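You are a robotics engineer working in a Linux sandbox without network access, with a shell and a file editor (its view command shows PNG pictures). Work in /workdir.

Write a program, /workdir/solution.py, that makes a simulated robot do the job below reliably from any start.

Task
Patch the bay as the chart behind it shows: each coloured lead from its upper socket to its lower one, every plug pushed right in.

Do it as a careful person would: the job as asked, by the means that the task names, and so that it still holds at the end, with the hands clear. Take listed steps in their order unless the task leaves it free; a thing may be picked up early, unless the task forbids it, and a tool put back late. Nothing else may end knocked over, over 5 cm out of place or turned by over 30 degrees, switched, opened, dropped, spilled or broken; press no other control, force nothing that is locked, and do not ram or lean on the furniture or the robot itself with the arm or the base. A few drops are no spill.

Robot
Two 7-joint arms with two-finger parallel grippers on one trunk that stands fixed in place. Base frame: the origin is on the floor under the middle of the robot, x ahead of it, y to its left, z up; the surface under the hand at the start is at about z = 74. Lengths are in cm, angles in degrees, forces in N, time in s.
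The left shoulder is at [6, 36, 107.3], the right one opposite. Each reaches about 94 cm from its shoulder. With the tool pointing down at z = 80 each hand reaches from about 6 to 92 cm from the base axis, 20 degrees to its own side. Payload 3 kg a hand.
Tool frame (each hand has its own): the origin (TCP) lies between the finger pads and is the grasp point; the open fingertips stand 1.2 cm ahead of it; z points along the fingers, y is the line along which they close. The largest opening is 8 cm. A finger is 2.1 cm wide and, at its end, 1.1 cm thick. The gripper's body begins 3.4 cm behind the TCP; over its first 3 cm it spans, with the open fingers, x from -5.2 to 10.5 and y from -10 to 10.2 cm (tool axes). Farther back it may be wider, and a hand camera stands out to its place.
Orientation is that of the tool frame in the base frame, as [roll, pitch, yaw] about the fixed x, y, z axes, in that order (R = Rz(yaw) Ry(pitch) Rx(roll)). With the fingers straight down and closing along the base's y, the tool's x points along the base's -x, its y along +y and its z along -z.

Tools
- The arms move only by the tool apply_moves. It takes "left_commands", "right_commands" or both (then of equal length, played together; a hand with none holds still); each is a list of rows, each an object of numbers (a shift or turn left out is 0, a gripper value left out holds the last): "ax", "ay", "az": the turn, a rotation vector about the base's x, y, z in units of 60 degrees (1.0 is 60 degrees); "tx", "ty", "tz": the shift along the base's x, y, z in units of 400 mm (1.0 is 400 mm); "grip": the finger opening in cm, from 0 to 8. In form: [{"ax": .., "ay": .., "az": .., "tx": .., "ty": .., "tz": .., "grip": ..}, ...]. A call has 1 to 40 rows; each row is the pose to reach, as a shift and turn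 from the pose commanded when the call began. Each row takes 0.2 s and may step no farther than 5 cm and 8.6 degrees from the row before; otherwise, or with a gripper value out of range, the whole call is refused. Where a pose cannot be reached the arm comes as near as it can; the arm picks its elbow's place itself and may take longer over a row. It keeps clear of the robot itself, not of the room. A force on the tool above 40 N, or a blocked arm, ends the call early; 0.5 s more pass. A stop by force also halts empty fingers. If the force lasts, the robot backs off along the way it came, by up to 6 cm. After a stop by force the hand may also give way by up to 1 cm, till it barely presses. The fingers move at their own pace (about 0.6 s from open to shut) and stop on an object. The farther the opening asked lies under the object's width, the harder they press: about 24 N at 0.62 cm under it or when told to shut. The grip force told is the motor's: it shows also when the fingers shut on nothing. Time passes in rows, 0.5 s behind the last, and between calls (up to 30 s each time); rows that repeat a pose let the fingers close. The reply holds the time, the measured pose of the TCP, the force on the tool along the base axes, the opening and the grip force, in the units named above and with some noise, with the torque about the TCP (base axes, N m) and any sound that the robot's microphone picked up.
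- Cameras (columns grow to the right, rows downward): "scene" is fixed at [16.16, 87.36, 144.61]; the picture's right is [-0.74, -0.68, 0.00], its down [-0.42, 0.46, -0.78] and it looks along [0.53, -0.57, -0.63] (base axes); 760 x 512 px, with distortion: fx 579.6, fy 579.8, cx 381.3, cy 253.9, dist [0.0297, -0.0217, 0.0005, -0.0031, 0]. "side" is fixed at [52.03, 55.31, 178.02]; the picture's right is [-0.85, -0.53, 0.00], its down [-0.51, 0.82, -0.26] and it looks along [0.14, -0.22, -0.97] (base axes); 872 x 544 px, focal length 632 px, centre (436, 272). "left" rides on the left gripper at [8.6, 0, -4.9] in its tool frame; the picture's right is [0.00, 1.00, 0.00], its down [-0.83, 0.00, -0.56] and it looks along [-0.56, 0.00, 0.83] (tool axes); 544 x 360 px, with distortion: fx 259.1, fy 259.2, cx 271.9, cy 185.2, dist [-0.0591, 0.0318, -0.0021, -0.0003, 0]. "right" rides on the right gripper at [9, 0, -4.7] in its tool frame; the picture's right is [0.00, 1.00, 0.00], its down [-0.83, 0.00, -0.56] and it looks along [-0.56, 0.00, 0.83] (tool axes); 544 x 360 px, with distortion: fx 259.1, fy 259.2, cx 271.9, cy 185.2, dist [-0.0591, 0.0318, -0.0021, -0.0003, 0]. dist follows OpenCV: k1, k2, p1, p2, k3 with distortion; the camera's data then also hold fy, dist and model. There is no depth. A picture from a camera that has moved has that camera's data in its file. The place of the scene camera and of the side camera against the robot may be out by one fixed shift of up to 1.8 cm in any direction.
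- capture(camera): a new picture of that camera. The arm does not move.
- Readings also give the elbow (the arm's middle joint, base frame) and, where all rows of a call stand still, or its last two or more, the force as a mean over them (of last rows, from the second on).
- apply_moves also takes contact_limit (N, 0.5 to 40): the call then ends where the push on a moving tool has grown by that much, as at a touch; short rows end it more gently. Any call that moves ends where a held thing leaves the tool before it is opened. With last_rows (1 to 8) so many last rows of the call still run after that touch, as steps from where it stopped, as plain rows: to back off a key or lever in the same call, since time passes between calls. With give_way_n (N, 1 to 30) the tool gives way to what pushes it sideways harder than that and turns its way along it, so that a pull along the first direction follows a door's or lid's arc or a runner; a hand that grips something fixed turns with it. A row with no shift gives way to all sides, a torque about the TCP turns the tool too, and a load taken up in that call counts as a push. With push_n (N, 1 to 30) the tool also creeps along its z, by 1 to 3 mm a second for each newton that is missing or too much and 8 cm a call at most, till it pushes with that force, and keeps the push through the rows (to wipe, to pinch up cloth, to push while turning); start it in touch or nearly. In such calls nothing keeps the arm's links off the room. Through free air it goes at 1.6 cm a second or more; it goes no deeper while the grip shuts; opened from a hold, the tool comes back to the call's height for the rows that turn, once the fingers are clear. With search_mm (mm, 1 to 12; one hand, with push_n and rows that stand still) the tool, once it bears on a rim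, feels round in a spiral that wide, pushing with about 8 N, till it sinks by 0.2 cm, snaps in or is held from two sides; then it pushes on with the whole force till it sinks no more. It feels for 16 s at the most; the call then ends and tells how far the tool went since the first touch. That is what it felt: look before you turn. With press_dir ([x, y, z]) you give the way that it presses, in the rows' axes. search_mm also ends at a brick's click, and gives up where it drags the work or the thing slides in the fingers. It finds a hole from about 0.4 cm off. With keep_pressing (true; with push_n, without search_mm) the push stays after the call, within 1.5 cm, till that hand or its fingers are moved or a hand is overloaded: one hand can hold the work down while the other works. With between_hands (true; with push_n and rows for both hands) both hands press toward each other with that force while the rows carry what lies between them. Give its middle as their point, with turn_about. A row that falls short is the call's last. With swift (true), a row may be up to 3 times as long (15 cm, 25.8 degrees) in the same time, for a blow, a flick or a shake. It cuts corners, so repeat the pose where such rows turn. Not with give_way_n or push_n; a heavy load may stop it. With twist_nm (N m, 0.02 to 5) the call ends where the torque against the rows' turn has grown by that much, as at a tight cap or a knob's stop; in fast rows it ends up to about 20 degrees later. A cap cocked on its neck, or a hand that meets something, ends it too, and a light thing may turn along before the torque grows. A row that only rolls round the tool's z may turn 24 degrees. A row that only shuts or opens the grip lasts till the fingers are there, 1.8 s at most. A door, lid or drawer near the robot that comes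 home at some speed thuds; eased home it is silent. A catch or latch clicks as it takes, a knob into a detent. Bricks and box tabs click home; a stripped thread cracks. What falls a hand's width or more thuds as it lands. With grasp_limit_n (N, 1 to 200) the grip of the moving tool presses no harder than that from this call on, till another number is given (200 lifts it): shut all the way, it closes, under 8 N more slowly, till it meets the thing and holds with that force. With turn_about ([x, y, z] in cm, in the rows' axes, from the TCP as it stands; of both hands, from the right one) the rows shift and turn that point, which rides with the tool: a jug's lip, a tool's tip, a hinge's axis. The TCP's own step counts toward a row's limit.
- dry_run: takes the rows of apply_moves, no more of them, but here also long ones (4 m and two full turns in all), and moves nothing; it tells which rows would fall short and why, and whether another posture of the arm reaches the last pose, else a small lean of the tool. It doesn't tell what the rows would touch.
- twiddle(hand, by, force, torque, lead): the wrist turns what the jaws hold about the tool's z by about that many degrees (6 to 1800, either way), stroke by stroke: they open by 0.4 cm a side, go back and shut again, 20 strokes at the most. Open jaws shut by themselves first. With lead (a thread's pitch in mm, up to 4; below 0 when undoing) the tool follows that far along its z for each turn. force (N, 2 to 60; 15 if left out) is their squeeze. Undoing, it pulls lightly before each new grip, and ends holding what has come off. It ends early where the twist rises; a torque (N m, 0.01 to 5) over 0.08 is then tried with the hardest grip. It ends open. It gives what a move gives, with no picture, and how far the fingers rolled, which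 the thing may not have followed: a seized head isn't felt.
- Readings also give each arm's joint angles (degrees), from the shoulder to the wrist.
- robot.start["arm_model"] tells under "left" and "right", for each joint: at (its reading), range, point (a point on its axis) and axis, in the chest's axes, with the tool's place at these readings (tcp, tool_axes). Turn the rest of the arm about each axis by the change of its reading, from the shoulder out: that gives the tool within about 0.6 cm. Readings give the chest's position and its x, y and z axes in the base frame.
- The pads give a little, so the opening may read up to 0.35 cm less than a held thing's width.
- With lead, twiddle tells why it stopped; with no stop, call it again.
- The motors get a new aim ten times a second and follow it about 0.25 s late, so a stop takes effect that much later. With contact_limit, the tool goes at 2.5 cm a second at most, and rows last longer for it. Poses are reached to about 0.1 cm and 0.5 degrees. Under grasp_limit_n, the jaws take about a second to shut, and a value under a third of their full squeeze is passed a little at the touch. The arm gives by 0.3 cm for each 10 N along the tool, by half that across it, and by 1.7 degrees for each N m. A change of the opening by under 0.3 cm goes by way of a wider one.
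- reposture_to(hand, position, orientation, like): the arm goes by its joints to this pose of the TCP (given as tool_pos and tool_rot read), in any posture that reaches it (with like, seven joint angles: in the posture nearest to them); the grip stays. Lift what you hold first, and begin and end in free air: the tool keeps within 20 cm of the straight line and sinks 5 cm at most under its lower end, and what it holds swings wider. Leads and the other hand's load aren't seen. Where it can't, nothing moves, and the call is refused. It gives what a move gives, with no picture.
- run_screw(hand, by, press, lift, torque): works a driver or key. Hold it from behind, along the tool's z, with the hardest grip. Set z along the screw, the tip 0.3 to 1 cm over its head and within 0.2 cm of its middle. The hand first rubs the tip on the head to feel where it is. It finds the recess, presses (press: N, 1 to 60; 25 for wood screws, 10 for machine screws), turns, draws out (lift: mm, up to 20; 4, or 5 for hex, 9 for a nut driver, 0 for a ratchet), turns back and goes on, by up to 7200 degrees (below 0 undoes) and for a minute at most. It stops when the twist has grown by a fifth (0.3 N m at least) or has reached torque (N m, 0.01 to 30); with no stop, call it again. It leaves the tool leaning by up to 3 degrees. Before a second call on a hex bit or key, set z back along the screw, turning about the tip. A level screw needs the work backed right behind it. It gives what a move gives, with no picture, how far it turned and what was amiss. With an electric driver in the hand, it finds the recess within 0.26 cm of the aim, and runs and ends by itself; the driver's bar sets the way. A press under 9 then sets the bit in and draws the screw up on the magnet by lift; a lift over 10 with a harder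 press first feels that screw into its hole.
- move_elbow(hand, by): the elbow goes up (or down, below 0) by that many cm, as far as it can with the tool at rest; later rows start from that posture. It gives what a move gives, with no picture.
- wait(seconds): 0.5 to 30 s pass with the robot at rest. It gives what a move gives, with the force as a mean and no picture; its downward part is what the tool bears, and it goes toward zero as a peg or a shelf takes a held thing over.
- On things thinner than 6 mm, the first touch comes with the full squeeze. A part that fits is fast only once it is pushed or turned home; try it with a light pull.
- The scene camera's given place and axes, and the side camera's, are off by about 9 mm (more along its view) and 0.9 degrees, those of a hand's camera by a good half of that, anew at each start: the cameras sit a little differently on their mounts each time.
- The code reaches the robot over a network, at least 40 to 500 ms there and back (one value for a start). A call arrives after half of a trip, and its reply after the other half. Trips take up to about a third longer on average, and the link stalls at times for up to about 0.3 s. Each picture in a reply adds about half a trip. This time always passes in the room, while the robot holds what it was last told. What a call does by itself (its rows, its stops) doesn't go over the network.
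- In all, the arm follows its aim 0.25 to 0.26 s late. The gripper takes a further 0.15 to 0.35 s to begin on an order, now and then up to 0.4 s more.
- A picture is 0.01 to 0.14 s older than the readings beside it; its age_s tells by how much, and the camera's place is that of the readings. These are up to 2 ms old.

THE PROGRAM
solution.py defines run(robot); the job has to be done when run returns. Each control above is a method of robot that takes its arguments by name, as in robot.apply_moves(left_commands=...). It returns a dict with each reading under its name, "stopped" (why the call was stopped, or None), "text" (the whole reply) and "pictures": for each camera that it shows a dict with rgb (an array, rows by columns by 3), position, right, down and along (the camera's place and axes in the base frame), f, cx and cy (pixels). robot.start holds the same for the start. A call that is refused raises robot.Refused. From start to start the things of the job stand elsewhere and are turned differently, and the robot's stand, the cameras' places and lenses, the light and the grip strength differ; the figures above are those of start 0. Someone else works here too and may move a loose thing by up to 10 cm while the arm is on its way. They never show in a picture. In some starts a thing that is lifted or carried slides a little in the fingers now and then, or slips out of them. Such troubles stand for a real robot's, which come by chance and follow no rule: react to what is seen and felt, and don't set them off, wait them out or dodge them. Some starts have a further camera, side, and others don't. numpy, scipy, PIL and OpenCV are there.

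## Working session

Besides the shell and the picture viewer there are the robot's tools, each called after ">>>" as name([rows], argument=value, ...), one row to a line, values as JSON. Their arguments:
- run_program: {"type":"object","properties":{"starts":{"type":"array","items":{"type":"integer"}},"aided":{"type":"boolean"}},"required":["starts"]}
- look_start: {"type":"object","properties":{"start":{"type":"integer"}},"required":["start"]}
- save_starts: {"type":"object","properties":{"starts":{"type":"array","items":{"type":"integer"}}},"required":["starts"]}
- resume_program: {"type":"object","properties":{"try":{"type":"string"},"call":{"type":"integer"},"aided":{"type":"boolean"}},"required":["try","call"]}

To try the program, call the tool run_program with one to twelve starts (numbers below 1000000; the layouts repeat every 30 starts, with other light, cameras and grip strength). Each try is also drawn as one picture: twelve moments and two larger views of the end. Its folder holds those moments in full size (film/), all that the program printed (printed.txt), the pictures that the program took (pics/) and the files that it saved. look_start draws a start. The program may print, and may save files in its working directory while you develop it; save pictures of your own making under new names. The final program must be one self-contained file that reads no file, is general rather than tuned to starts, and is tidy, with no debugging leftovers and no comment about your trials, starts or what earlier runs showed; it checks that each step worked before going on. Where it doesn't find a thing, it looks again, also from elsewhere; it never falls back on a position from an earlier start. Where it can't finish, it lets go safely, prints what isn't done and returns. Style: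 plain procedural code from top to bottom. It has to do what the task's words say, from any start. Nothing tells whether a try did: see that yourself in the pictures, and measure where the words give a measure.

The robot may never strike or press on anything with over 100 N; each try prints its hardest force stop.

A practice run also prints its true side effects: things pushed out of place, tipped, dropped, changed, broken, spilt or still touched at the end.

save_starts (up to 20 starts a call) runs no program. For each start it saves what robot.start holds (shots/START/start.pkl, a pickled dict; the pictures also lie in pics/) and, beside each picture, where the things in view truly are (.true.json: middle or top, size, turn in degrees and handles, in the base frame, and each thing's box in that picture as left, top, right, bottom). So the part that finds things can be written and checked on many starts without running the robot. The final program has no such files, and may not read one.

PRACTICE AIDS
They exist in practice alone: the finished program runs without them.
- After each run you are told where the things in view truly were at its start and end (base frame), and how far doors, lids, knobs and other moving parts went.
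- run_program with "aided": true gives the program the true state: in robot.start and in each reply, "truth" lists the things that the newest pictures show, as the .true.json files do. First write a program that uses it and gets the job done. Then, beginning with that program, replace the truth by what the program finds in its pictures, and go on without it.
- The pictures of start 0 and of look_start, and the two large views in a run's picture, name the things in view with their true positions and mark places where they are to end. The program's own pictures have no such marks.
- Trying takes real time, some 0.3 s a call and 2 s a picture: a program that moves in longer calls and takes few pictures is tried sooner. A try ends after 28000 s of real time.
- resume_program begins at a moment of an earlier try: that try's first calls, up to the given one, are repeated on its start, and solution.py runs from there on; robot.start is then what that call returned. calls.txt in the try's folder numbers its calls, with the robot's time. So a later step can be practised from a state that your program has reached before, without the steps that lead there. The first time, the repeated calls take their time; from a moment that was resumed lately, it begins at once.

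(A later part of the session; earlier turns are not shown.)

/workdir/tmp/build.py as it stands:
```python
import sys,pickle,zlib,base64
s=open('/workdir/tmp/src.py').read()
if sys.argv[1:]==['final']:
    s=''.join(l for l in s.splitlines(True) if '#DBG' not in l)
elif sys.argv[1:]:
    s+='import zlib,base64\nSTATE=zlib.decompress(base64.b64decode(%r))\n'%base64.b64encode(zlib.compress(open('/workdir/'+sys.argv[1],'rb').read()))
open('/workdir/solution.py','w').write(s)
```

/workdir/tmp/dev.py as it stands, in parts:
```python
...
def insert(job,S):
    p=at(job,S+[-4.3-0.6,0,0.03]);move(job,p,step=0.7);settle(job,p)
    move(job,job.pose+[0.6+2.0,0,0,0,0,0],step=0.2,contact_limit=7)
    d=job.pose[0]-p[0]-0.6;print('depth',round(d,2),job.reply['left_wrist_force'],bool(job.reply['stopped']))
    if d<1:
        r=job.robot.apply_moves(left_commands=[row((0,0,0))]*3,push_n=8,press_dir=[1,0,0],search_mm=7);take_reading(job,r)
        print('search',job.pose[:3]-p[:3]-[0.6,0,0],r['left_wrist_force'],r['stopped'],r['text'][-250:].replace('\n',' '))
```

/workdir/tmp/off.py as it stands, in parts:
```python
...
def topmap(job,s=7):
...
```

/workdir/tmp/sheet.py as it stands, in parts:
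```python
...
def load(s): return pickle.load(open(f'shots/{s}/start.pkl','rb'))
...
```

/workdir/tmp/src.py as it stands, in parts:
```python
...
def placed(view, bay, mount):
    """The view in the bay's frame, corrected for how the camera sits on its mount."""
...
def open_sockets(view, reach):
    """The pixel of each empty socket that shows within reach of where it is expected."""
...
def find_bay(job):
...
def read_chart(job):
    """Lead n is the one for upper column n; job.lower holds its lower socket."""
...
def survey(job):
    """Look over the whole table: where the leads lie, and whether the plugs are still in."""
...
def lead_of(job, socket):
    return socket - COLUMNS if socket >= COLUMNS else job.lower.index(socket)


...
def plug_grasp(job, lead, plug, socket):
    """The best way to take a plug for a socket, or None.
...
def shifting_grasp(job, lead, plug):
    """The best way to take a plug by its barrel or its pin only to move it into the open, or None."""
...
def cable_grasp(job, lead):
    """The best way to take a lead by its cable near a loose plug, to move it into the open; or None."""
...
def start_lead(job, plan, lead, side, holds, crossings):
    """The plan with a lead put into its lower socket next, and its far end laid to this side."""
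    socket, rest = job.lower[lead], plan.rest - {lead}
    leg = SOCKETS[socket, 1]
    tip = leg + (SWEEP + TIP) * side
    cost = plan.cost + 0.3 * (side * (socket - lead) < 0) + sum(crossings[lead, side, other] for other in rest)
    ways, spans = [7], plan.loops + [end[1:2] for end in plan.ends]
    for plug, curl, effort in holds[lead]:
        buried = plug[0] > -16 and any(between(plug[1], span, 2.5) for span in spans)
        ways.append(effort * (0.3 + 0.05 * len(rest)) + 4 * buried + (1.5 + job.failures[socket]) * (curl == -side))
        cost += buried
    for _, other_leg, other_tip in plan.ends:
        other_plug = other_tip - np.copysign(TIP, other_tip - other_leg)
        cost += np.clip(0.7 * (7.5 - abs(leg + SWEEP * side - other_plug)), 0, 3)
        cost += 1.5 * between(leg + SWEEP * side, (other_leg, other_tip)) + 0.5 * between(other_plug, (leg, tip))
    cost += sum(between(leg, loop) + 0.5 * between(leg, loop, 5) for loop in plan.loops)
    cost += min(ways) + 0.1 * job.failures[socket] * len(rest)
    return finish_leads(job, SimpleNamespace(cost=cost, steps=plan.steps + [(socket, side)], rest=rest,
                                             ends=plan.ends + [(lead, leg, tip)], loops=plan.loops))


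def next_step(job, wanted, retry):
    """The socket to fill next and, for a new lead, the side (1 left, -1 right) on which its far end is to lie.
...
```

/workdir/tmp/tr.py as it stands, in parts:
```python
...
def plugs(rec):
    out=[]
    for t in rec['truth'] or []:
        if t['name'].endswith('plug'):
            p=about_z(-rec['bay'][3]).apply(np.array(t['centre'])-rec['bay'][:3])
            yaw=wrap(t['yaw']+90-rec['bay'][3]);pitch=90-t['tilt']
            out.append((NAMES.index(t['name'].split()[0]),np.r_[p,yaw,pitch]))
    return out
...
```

```bash
cd /workdir; sed -i 's/cost += 1.5 \* between(leg + SWEEP \* side, (other_leg, other_tip))/cost += ONCABLE * between(leg + SWEEP * side, (other_leg, other_tip))/' tmp/src.py; echo "ONCABLE = 1.5" >> tmp/src.py
cat > tmp/first.py <<'E'
# first.py RUN... : rebuild the job after the first survey from a run's pictures
import sys;sys.path.insert(0,'/workdir/tmp')
from off import *
os.makedirs('/workdir/tmp/first',exist_ok=True)
start=pickle.load(open(glob.glob('/workdir/shots/*/start.pkl')[0],'rb'))
shoulder=np.add(start['arm_model']['left']['point'][1],start['chest position'])*(1,1,0)
for run in sys.argv[1:]:
    pics=iter(sorted(glob.glob(f'/workdir/runs/{run}/pics/*_left.png'),key=lambda f:int(os.path.basename(f).split('_')[0]))[1:])
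    src.look=lambda *a:load(next(pics));src.withdraw=lambda j:None;src.take_reading=lambda *a:None
    job=SimpleNamespace(shoulder=shoulder,bay=np.zeros(4),mount=np.zeros(6),pose=np.zeros(5),first_view=None,table=None,plugged={},tried=[],misses=0,width=1.4,failures=np.zeros(16,int),reply={'clock':0})
    assert src.find_bay(job) and src.read_chart(job)
    src.survey(job)
    pickle.dump({k:v for k,v in vars(job).items() if k not in('views','maps')},open(f'/workdir/tmp/first/{run}.pkl','wb'))
E
ls runs | grep -E '^(026|027|028|030)' > tmp/fr.txt; time (xargs -a tmp/fr.txt -n 24 -P 2 python3 tmp/first.py)
cat > tmp/pl2.py <<'E'
import sys;sys.path.insert(0,'/workdir/tmp')
from off import *
for run in sys.argv[2:]:
    job=SimpleNamespace(**pickle.load(open(f'/workdir/tmp/first/{run}.pkl','rb')))
    out=[]
    for c in map(float,sys.argv[1].split(',')):
        src.ONCABLE=c;src.LOG=lambda *a:out.append(f'{a[1]:5} {a[2]}')
        next_step(job,list(range(16)),None)
    n=sum(1 for _ in open(f'/workdir/runs/{run}/calls.txt'))
    print(f'{int(run.split("start")[1])%30:2d} {run[9:]:7} {n}',' |'.join(out),flush=True)
E
time (xargs -a tmp/fr.txt -n 24 -P 2 python3 tmp/pl2.py 1.5,5 | sort -n)
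```

```text
 0 300     566  12.2 Pr Yl Or Gl Rr R G O Y Vr Wl Bl B W V P | 12.8 Pr Or Rl R Yl Gl G Y O Vr Wl Bl B W V P
 1 751     550  13.8 Pr Or Rl R Yl Gl G Y O Wl Vr Bl B V W P | 13.8 Pr Or Rl R Yl Gl G Y O Wl Vr Bl B V W P
 2 782     579  12.6 Pr Yl Or Gl Rr R G O Y Vr Wl Bl B W V P | 12.6 Pr Or Rl R Yl Gl G Y O Vr Wl Bl B W V P
 3 363     544  13.1 Pr Or Rl R Yl Gl G Y O Vr Wl Bl B W V P | 13.1 Pr Or Rl R Yl Gl G Y O Vr Wl Bl B W V P
 3 44763   647  13.4 Pr Or Rl R Yl Gl G Y O Vr Wl Bl B W V P | 13.4 Pr Or Rl R Yl Gl G Y O Vr Wl Bl B W V P
 3 488853  544  13.3 Pr Or Rl R Yl Gl G Y O Vr Wl Bl B W V P | 13.3 Pr Or Rl R Yl Gl G Y O Vr Wl Bl B W V P
 4 814     539  12.8 Pr Or Rl R Yl Gl G Y O Wl Vr Bl B V W P | 12.8 Pr Or Rl R Yl Gl G Y O Wl Vr Bl B V W P
 5 335     538  12.7 Pl Gr Yr Rl Y Ol O R G Wl Br B Vr V W P | 14.0 Pr Or Rl R Yl Gl G Y O Vr Wl Bl B W V P
 6 606     568  14.0 Pr Or Rl R Yl Gl G Y O Vr Wl Bl B W V P | 14.0 Pr Or Rl R Yl Gl G Y O Vr Wl Bl B W V P
 7 307     545  13.2 Pl Gr Yr Rl Y Ol O R G Wl Br B Vr V W P | 15.5 Rl Gr Yr Y G Wl Pr Ol O R Vr Bl B V P W
 8 848     544  13.7 Pr Or Rl R Yl Gl G Y O Vr Wl Bl B W V P | 13.7 Pr Or Rl R Yl Gl G Y O Vr Wl Bl B W V P
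 9 639     563  14.0 Pr Or Rl R Yl Gl G Y O Vr Wl Bl B W V P | 14.0 Pr Or Rl R Yl Gl G Y O Vr Wl Bl B W V P
 9 795519  719  13.8 Pr Yl Or Gl Rr R G O Y Vr Wl Bl B W V P | 13.9 Pr Or Rl R Yl Gl G Y O Vr Wl Bl B W V P
 9 971439  574  14.0 Pr Yl Or Gl Rr R G O Y Vr Wl Bl B W V P | 14.2 Pr Or Rl R Yl Gl G Y O Vr Wl Bl B W V P
10 370     548  12.5 Pr Or Rl R Yl Gl G Y O Vr Wl Bl B W V P | 12.5 Pr Or Rl R Yl Gl G Y O Vr Wl Bl B W V P
11 881     542  12.5 Pr Or Rl R Yl Gl G Y O Vr Wl Bl B W V P | 12.5 Pr Or Rl R Yl Gl G Y O Vr Wl Bl B W V P
12 342     572  14.5 Pr Or Rl R Yl Gl G Y O Wl Vr Bl B V W P | 14.5 Pr Or Rl R Yl Gl G Y O Wr Bl B Vl V W P
12 7002    839  14.7 Pr Or Rl R Yl Gl G Y O Wl Vr Bl B V W P | 14.7 Pr Or Rl R Yl Gl G Y O Wr Bl B Vl V W P
13 673     531  12.7 Pr Or Rl R Yl Gl G Y O Vr Wl Bl B W V P | 12.7 Pr Or Rl R Yl Gl G Y O Vr Wl Bl B W V P
14 314     626  17.2 Pl Yr Rl Ol Gr G O R Y Wl Br B Vr V W P | 17.3 Pr Or Rl R Yl Gl G Y O Wl Vr Bl B V W P
14 703064  598  16.3 Pr Yl Gl Or O Rr R G Y Wl Vr Bl B V W P | 17.5 Pr Or Rl R Yl Gl G Y O Wl Vr Bl B V W P
14 8024    597  16.1 Pr Yl Gl Or O Rr R G Y Wl Vr Bl B V W P | 17.3 Pr Or Rl R Yl Gl G Y O Wl Vr Bl B V W P
15 12015   568  14.3 Pr Or Rl R Yl Gl G Y O Wl Vr Bl B V W P | 14.3 Pr Or Rl R Yl Gl G Y O Wl Vr Bl B V W P
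15 705     575  15.7 Pr Or Rl R Yl Gl G Y O Vr Wl Bl B W V P | 15.7 Pr Or Rl R Yl Gl G Y O Vr Wl Bl B W V P
16 916     605  14.1 Pr Or Rl R Yl Gl G Y O Wl Vr Bl B V W P | 14.1 Pr Or Rl R Yl Gl G Y O Wl Vr Bl B V W P
17 377     688  12.9 Pr Or Rl R Yl Gl G Y O Wl Vr Bl B V W P | 12.9 Pr Or Rl R Yl Gl G Y O Wl Vr Bl B V W P
17 9017    705  12.8 Pr Or Rl R Yl Gl G Y O Wl Vr Bl B V W P | 12.8 Pr Or Rl R Yl Gl G Y O Wl Vr Bl B V W P
18 662868  728  13.6 Pr Yl Gl Or O Rr R G Y Vr Wl Bl B W V P | 15.5 Pr Or Rl R Yl Gl G Y O Vr Wl Bl B W V P
18 948     615  13.7 Pr Yl Gl Or O Rr R G Y Vr Wl Bl B W V P | 15.5 Pr Or Rl R Yl Gl G Y O Vr Wl Bl B W V P
19 10009   567  15.0 Pr Yl Or Gl Rr R G O Y Vr Wl Bl B W V P | 15.4 Pr Or Rl R Yl Gl G Y O Vr Wl Bl B W V P
19 146449  556  14.7 Pr Yl Or Gl Rr R G O Y Vr Wl Bl B W V P | 15.3 Pr Or Rl R Yl Gl G Y O Vr Wl Bl B W V P
19 349     545  14.3 Yl Gl Wl Bl Pr Vr V P B W Or O Rr R G Y | 15.0 Pr Or Rl R Yl Gl G Y O Vr Wl Bl B W V P
20 740     573  14.0 Pr Or Rl R Yl Gl G Y O Vr Wl Bl B W V P | 14.0 Pr Or Rl R Yl Gl G Y O Vr Wl Bl B W V P
21 11001   581  16.4 Pl Gr Yr Rl Y Ol O R G Wl Br B Vr V W P | 17.6 Pr Or Rl R Yl Gl G Y O Vr Wl Bl B W V P
21 321     708  16.5 Pl Gr Yr Rl Y Ol O R G Wl Br B Vr V W P | 17.6 Pr Or Rl R Yl Gl G Y O Vr Wl Bl B W V P
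22 1012    538  12.7 Pr Or Rl R Yl Gl G Y O Vr Wl Bl B W V P | 12.7 Pr Or Rl R Yl Gl G Y O Vr Wl Bl B W V P
22 274402  547  13.0 Pr Or Rl R Yl Gl G Y O Vr Wl Bl B W V P | 13.0 Pr Or Rl R Yl Gl G Y O Vr Wl Bl B W V P
22 756052  543  13.0 Pr Or Rl R Yl Gl G Y O Vr Wl Bl B W V P | 13.0 Pr Or Rl R Yl Gl G Y O Vr Wl Bl B W V P
23 2003    540  12.6 Pr Or Rl R Yl Gl G Y O Vr Wl Bl B W V P | 12.6 Pr Or Rl R Yl Gl G Y O Vr Wl Bl B W V P
23 213203  572  12.7 Pr Or Rl R Yl Gl G Y O Vr Wl Bl B W V P | 12.7 Pr Or Rl R Yl Gl G Y O Vr Wl Bl B W V P
24 3024    542  13.3 Pr Or Rl R Yl Gl G Y O Wl Vr Bl B V W P | 13.3 Pr Or Rl R Yl Gl G Y O Wl Vr Bl B V W P
25 4015    580  14.1 Pr Or Rl R Yl Gl G Y O Vr Wl Bl B W V P | 14.1 Pr Or Rl R Yl Gl G Y O Vr Wl Bl B W V P
25 941305  570  14.1 Pr Or Rl R Yl Gl G Y O Vr Wl Bl B W V P | 14.1 Pr Or Rl R Yl Gl G Y O Vr Wl Bl B W V P
26 356     537  13.2 Pr Or Rl R Yl Gl G Y O Vr Wl Bl B W V P | 13.2 Pr Or Rl R Yl Gl G Y O Vr Wl Bl B W V P
27 167187  575  12.5 Pr Or Rl R Yl Gl G Y O Vr Wl Bl B W V P | 12.5 Pr Or Rl R Yl Gl G Y O Vr Wl Bl B W V P
27 5007    554  12.6 Pr Or Rl R Yl Gl G Y O Vr Wl Bl B W V P | 12.6 Pr Or Rl R Yl Gl G Y O Vr Wl Bl B W V P
28 328     535  12.7 Pr Or Rl R Yl Gl G Y O Vr Wl Bl B W V P | 12.7 Pr Or Rl R Yl Gl G Y O Vr Wl Bl B W V P
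29 6029    536  12.8 Pr Or Rl R Yl Gl G Y O Vr Wl Bl B W V P | 12.8 Pr Or Rl R Yl Gl G Y O Vr Wl Bl B W V P
real	5m22.522s
user	10m22.770s
sys	0m4.572s

real	1m43.419s
user	3m20.952s
sys	0m0.267s
```

```bash
cd /workdir; cat > tmp/second.py <<'E'
# second.py RUN... : rebuild the job after surveys 2..4 from a run's pictures
import sys;sys.path.insert(0,'/workdir/tmp')
from off import *
for run in sys.argv[1:]:
    job=SimpleNamespace(**pickle.load(open(f'/workdir/tmp/first/{run}.pkl','rb')))
    pics=sorted(glob.glob(f'/workdir/runs/{run}/pics/*_left.png'),key=lambda f:int(os.path.basename(f).split('_')[0]))[1:]
    pos=np.array([json.load(open(f[:-3]+'json'))['position'] for f in pics])
    mid=[i for i in range(len(pics)) if np.linalg.norm(pos[i]-pos[8])<3]
    src.withdraw=lambda j:None;src.take_reading=lambda *a:None
    for k in (1,2):
        five=[load(f) for f in pics[mid[k]-2:mid[k]+3]]
        views=[placed(p,job.bay,job.mount) for p in five]
        empty={s for v in views[1:-1] for s in open_sockets(v,0.4)}
        for s in range(16):
            if s not in empty: job.plugged[s]=True
        it=iter(five);src.look=lambda *a:next(it)
        src.survey(job)
        pickle.dump({k:v for k,v in vars(job).items() if k not in('views','maps')},open(f'/workdir/tmp/first/{run}_{k}.pkl','wb'))
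E
cat > tmp/pl3.py <<'E'
import sys;sys.path.insert(0,'/workdir/tmp')
from off import *
for run in sys.argv[2:]:
  for k in (1,2):
    job=SimpleNamespace(**pickle.load(open(f'/workdir/tmp/first/{run}_{k}.pkl','rb')))
    out=[]
    for c in map(float,sys.argv[1].split(',')):
        src.ONCABLE=c;src.LOG=lambda *a:out.append(f'{a[1]:5} {a[2]}')
        next_step(job,[s for s in range(16) if s not in job.plugged],None)
    n=sum(1 for _ in open(f'/workdir/runs/{run}/calls.txt'))
    print(f'{int(run.split("start")[1])%30:2d} {run[9:]:7} {k} {n}',''.join('ROYGBVWP'[lead_of(job,s)] for s in job.plugged),' |'.join(out),flush=True)
E
R="026_start377 028_start9017 030_start44763 028_start7002 028_start3024 027_start782 030_start795519 030_start662868 027_start948 030_start703064 028_start10009 026_start300 026_start321 026_start314"
time (echo $R | xargs -n 7 -P 2 python3 tmp/second.py);  echo $R | xargs -n 7 -P 2 python3 tmp/pl3.py 1.5,5 | sort -n
```

```text
 0 300     1 566 P  11.1 Yl Or Gl Rr R G O Y Vr Wl Bl B W V P | 11.8 Or Rl R Yl Gl G Y O Vr Wl Bl B W V P
 0 300     2 566 PY   9.8 Or Gl Rr R G O Y Wl Vr Bl B V W P | 13.3 Or Gl Rr R G O Y Wl Vr Bl B V W P
 2 782     1 579 P  11.5 Yl Gl Or O Rr R G Y Vr Wl Bl B W V P | 11.6 Or Rl R Yl Gl G Y O Vr Wl Bl B W V P
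 2 782     2 579 PY  11.0 Or Gl Rr R G O Y Vr Wl Bl B W V P | 14.5 Or Gl Rr R G O Y Vr Wl Bl B W V P
 3 44763   1 647 P  11.7 Yl Or Gl Rr R G O Y Wr Bl B Vl V W P | 11.8 Or Rl R Yl Gl G Y O Wr Bl B Vl V W P
 3 44763   2 647 PY  10.7 Or Gl Rr R G O Y Wl Vr Bl B V W P | 11.1 Or Rl R Gl G O Y Wl Vr Bl B V W P
 9 795519  1 719 P  11.8 Yl Or Gl Rr R G O Y Wl Vr Bl B V W P | 12.1 Or Rl R Yl Gl G Y O Wl Vr Bl B V W P
 9 795519  2 719 PY  12.4 Gl Or O Rr R G Y Wl Vr Bl B V W P | 14.8 Gl Or O Wl Br B Vr V W P Rr R G Y
12 7002    1 839 P  13.9 Yl Gl Or O Rr R G Y Wr Bl B Vl V W P | 14.0 Or Rl R Yl Gl G Y O Wr Bl B Vl V W P
12 7002    2 839 PY  13.2 Or Gl Rr R G O Y Wr Bl B Vl V W P | 13.7 Or Rl R Gl G O Y Wr Bl B Vl V W P
14 314     1 626 P  13.8 Gr Yr Rl Y Ol O R G Wl Br B Vr V W P | 17.3 Gr Yr Rl Y Ol O R G Wl Br B Vr V W P
14 314     2 626 PG  11.2 Ol O Yr Rl R Y G Wl Br B Vr V W P | 14.7 Ol O Yr Rl R Y G Wl Br B Vr V W P
14 703064  1 598 P  15.2 Yl Gl Or O Rr R G Y Wl Vr Bl B V W P | 16.2 Or Rl R Yl Gl G Y O Wl Vr Bl B V W P
14 703064  2 598 PY  14.9 Gl Or O Rr R G Y Wl Vr Bl B V W P | 18.4 Gl Or O Rr R G Y Wl Vr Bl B V W P
17 377     1 688 P  13.2 Yl Or Gl Rr R G O Y Wl Vr Bl B V W P | 14.0 Or Rl R Yl Gl G Y O Wl Vr Bl B V W P
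17 377     2 688 P  12.0 Yl Gl Or O Rr R G Y Wl Vr Bl B V W P | 14.8 Or Rl R Yl Gl G Y O Wl Vr Bl B V W P
17 9017    1 705 P  13.6 Yl Or Gl Rr R G O Y Wl Vr Bl B V W P | 14.0 Or Rl R Yl Gl G Y O Wl Vr Bl B V W P
17 9017    2 705 P  12.0 Yl Or Gl Rr R G O Y Wl Vr Bl B V W P | 13.7 Yl Gl Or O Wl Br B Vr V W P Rr R G Y
18 662868  1 728 P  12.7 Yl Or Gl Rr R G O Y Wl Vr Bl B V W P | 14.7 Or Rl R Yl Gl G Y O Wl Vr Bl B V W P
18 662868  2 728 PY  12.3 Or Gl Rr R G O Y Vr Wl Bl B W V P | 15.8 Or Gl Rr R G O Y Vr Wl Bl B W V P
18 948     1 615 P  12.5 Yl Or Gl Rr R G O Y Vr Wl Bl B W V P | 14.6 Or Rl R Yl Gl G Y O Vr Wl Bl B W V P
18 948     2 615 PY  12.4 Or Gl Rr R G O Y Vr Wl Bl B W V P | 15.9 Or Gl Rr R G O Y Vr Wl Bl B W V P
19 10009   1 567 P  14.3 Yl Gl Or O Rr R G Y Wr Bl B Vl V W P | 14.8 Or Rl R Yl Gl G Y O Wr Bl B Vl V W P
19 10009   2 567 PY  13.8 Or Gl Rr R G O Y Wr Bl B Vl V W P | 17.3 Or Gl Rr R G O Y Wr Bl B Vl V W P
21 321     1 708 P  15.8 Gr Yr Rl Y Ol O R G Wl Br B Vr V W P | 19.3 Gr Yr Rl Y Ol O R G Wl Br B Vr V W P
21 321     2 708 P  15.0 Gr Yr Rl Y Ol O R G Wl Br B Vr V W P | 18.5 Gr Yr Rl Y Ol O R G Wl Br B Vr V W P
24 3024    1 542 P  11.9 Yl Or Gl Rr R G O Y Wl Vr Bl B V W P | 11.9 Or Rl R Yl Gl G Y O Wl Vr Bl B V W P
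24 3024    2 542 PY  11.4 Gl Or O Rr R G Y Wl Vr Bl B V W P | 12.0 Or Rl R Gl G O Y Wl Vr Bl B V W P
real	2m18.814s
user	4m22.600s
sys	0m1.972s
```

```bash
cd /workdir; cat > tmp/late.py <<'E'
# late.py RUN K plugged... : rebuild the job after survey K
import sys;sys.path.insert(0,'/workdir/tmp')
from off import *
def late(run,k,plugged,failures={}):
    job=SimpleNamespace(**pickle.load(open(f'/workdir/tmp/first/{run}.pkl','rb')))
    pics=sorted(glob.glob(f'/workdir/runs/{run}/pics/*_left.png'),key=lambda f:int(os.path.basename(f).split('_')[0]))[1:]
    pos=np.array([json.load(open(f[:-3]+'json'))['position'] for f in pics])
    mid=[i for i in range(len(pics)) if np.linalg.norm(pos[i]-pos[8])<3]
    src.withdraw=lambda j:None;src.take_reading=lambda *a:None
    job.pics=pics[mid[k]-2:mid[k]+3];it=iter([load(f) for f in job.pics]);src.look=lambda *a:next(it)
    job.plugged={s:True for s in plugged}
    for s,n in failures.items(): job.failures[s]=n
    src.survey(job);return job
if __name__=='__main__':
  ims=[];tops=[]
  for k,pl,f in ((7,[4,3,1,0,9,2,8],0),(11,[4,3,1,0,9,2,8],4),(19,[4,3,1,0,9,2,8,7,5,12,6,13,14],4),(23,list(range(15)),6)):
    src.LOG=lambda *a:print(*a) if a[0].strip()=='plug' and a[1]==7 else None
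    job=late('030_start795519',k,pl,{15:f})
    print(k,'plugs',job.plugs[7],'trace',len(job.traces[7]))
    for p in job.plugs[7]:
        for g in (plug_grasp(job,7,p,15),shifting_grasp(job,7,p)): print('  ',g and (round(g.cost,1),g.style,g.pose))
    g=cable_grasp(job,7);print('   cable',g and (round(g.cost,1),g.pose,g.plug))
    ims.append(np.hstack([cv2.resize(cv2.imread(f)[100:300,x:x+220],None,fx=2,fy=2,interpolation=cv2.INTER_CUBIC) for f,x in zip(sorted(job.pics,key=lambda f:-json.load(open(f[:-3]+'json'))['position'][1])[1:3],(150,220))]+[cv2.resize(topmap(job,12)[:,30*12:80*12,::-1],(476,400))]))
  cv2.imwrite('/workdir/tmp/v.png',np.vstack(ims))
E
python3 tmp/late.py
```

```text
   plug 7 [ -8.19   3.29   1.03 295.71  13.09] 0.67 0.49 -0.1
   plug 7 [-10.48   7.89   0.69 117.04   0.44] 0.64 0.49 -0.12
   plug 7 [-11.01  12.52   1.44  83.71  17.62] 0.59 0.52 0.22
   plug 7 [ -6.25   0.61   2.09 302.32   8.33] 0.56 0.48 0.13
   plug 7 [-10.01  13.93   2.35  58.17   2.15] 0.47 0.46 -0.02
   plug 7 [ -7.74  12.25   1.85 301.94 -22.27] 0.46 0.41 -0.06
   plug 7 [ -8.5   14.58   0.82 110.2    1.11] 0.45 0.46 0.25
7 plugs [] trace 140
   cable (np.float64(50.7), array([-6.89,  9.3 ,  1.91, 10.65, 24.  ]), array([ 0.24, 10.64,  1.59, 10.65,  0.  ]))
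   plug 7 [-10.68  11.05   1.05  31.92  -4.4 ] 0.79 0.93 0.77
11 plugs [array([-10.68,  11.05,   1.05,  31.92,  -4.4 ])] trace 108
   (np.float64(17.1), (6, -22, 1.0, 0.38), array([-11.46,  10.56,   2.05,   9.92,   1.92]))
   (np.float64(23.7), (13, 0, 0, 0.45), array([-10.61,  11.09,   2.01,  31.92,   8.6 ]))
   cable None
   plug 7 [-10.17  11.44   1.01  28.27  -8.53] 0.8 0.92 0.66
19 plugs [array([-10.17,  11.44,   1.01,  28.27,  -8.53])] trace 127
   (np.float64(24.0), (17, 0, -0.5, 0.5), array([-9.61, 11.74,  1.88, 28.27,  8.47]))
   (np.float64(30.8), (26, 0, 0, 0.55), array([-10.04,  11.51,   1.99,  28.27,  17.47]))
   cable (np.float64(58.5), array([-12.58,   8.57,   1.26, -17.57,   0.  ]), array([-17.72,  10.2 ,   1.11, 162.43,   0.  ]))
   plug 7 [ -9.34  12.17   1.12  42.17 -11.08] 0.77 0.92 0.52
23 plugs [array([ -9.34,  12.17,   1.12,  42.17, -11.08])] trace 90
   None
   None
   cable None
```

View /workdir/tmp/v.png

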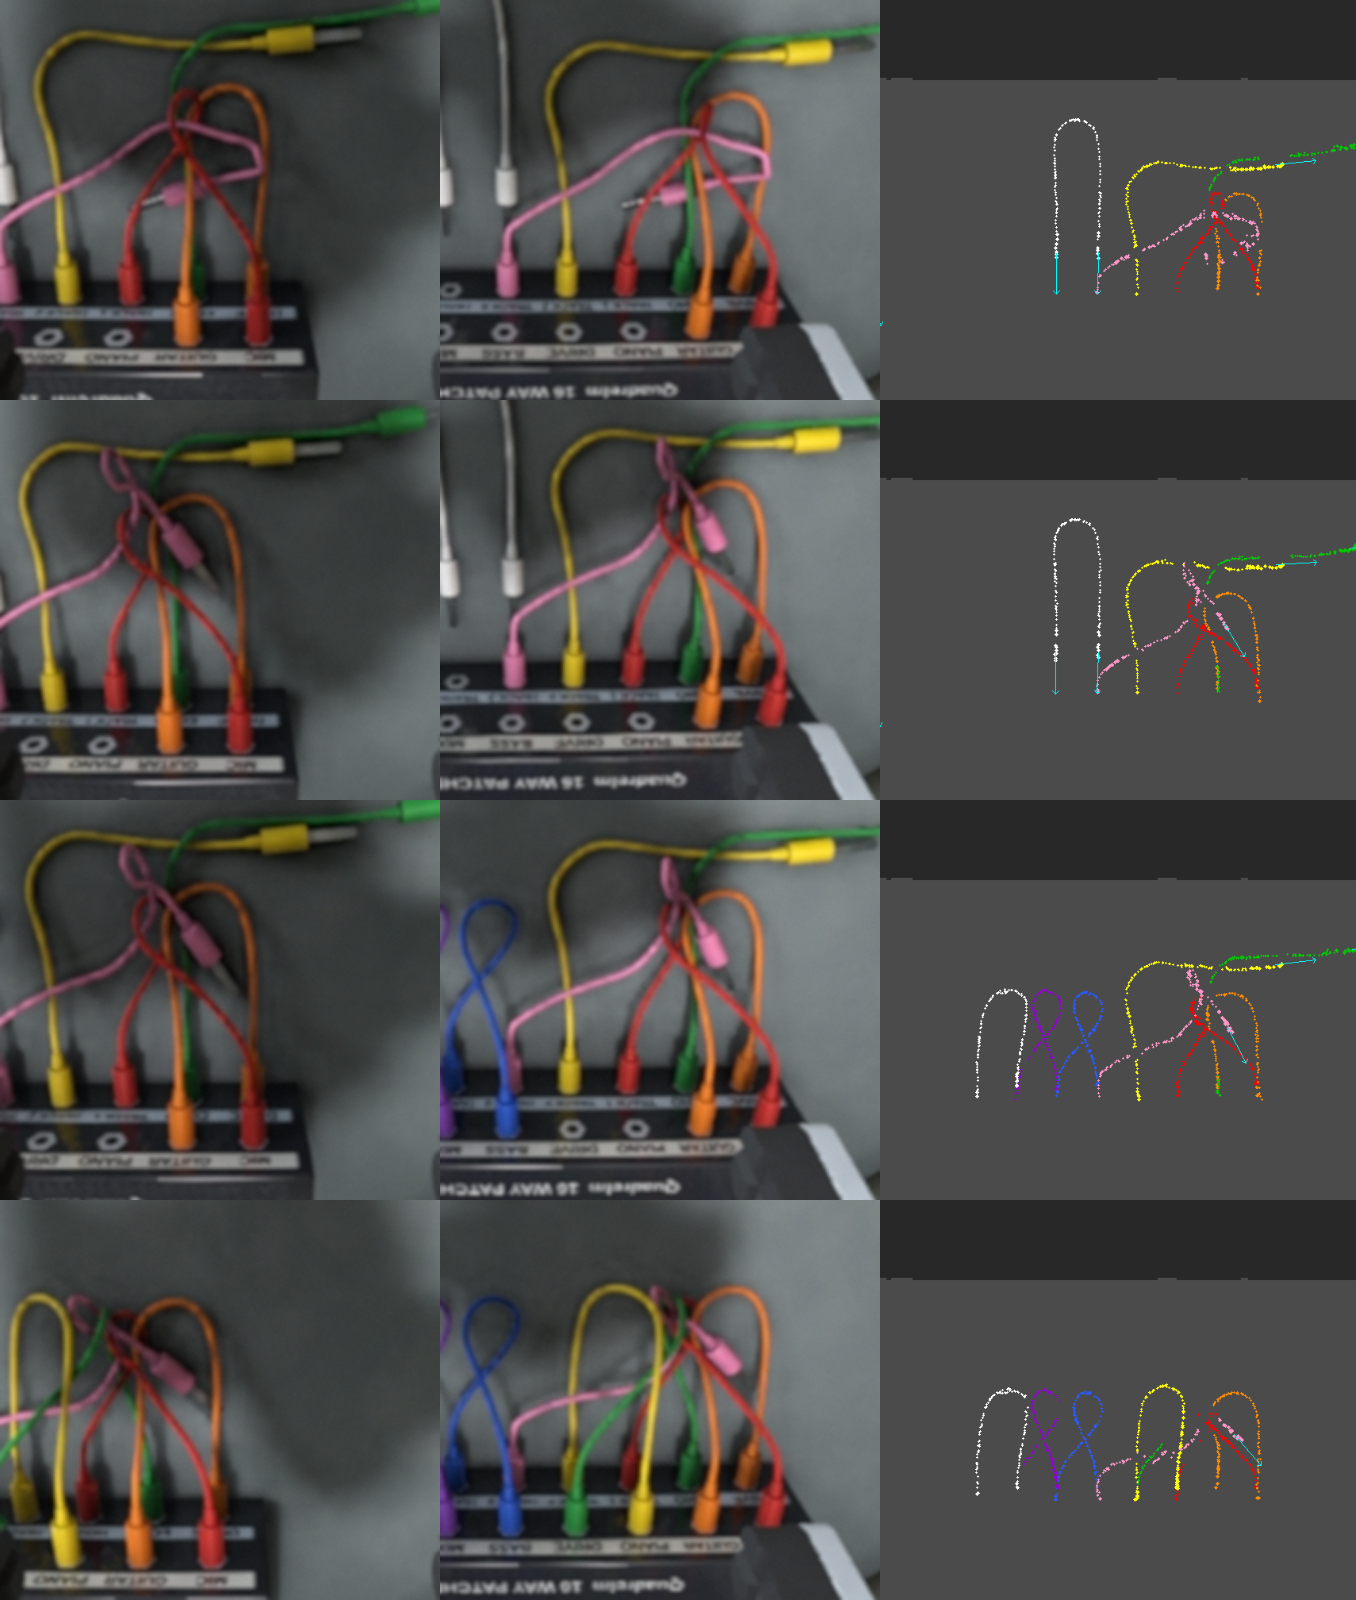

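```bash
cd /workdir; sed -i 's/cost += ONCABLE \* between(leg + SWEEP/cost += 5 * between(leg + SWEEP/; /^ONCABLE = 1.5$/d' tmp/src.py; cp tmp/src.py tmp/src_v8.py; python3 tmp/build.py final; diff solution.py keep/final_v7.py; cp solution.py keep/final_v8.py; python3 -m py_compile solution.py
```

```text
868c868
<         cost += 5 * between(leg + SWEEP * side, (other_leg, other_tip)) + 0.5 * between(other_plug, (leg, tip))
---
>         cost += 1.5 * between(leg + SWEEP * side, (other_leg, other_tip)) + 0.5 * between(other_plug, (leg, tip))
```

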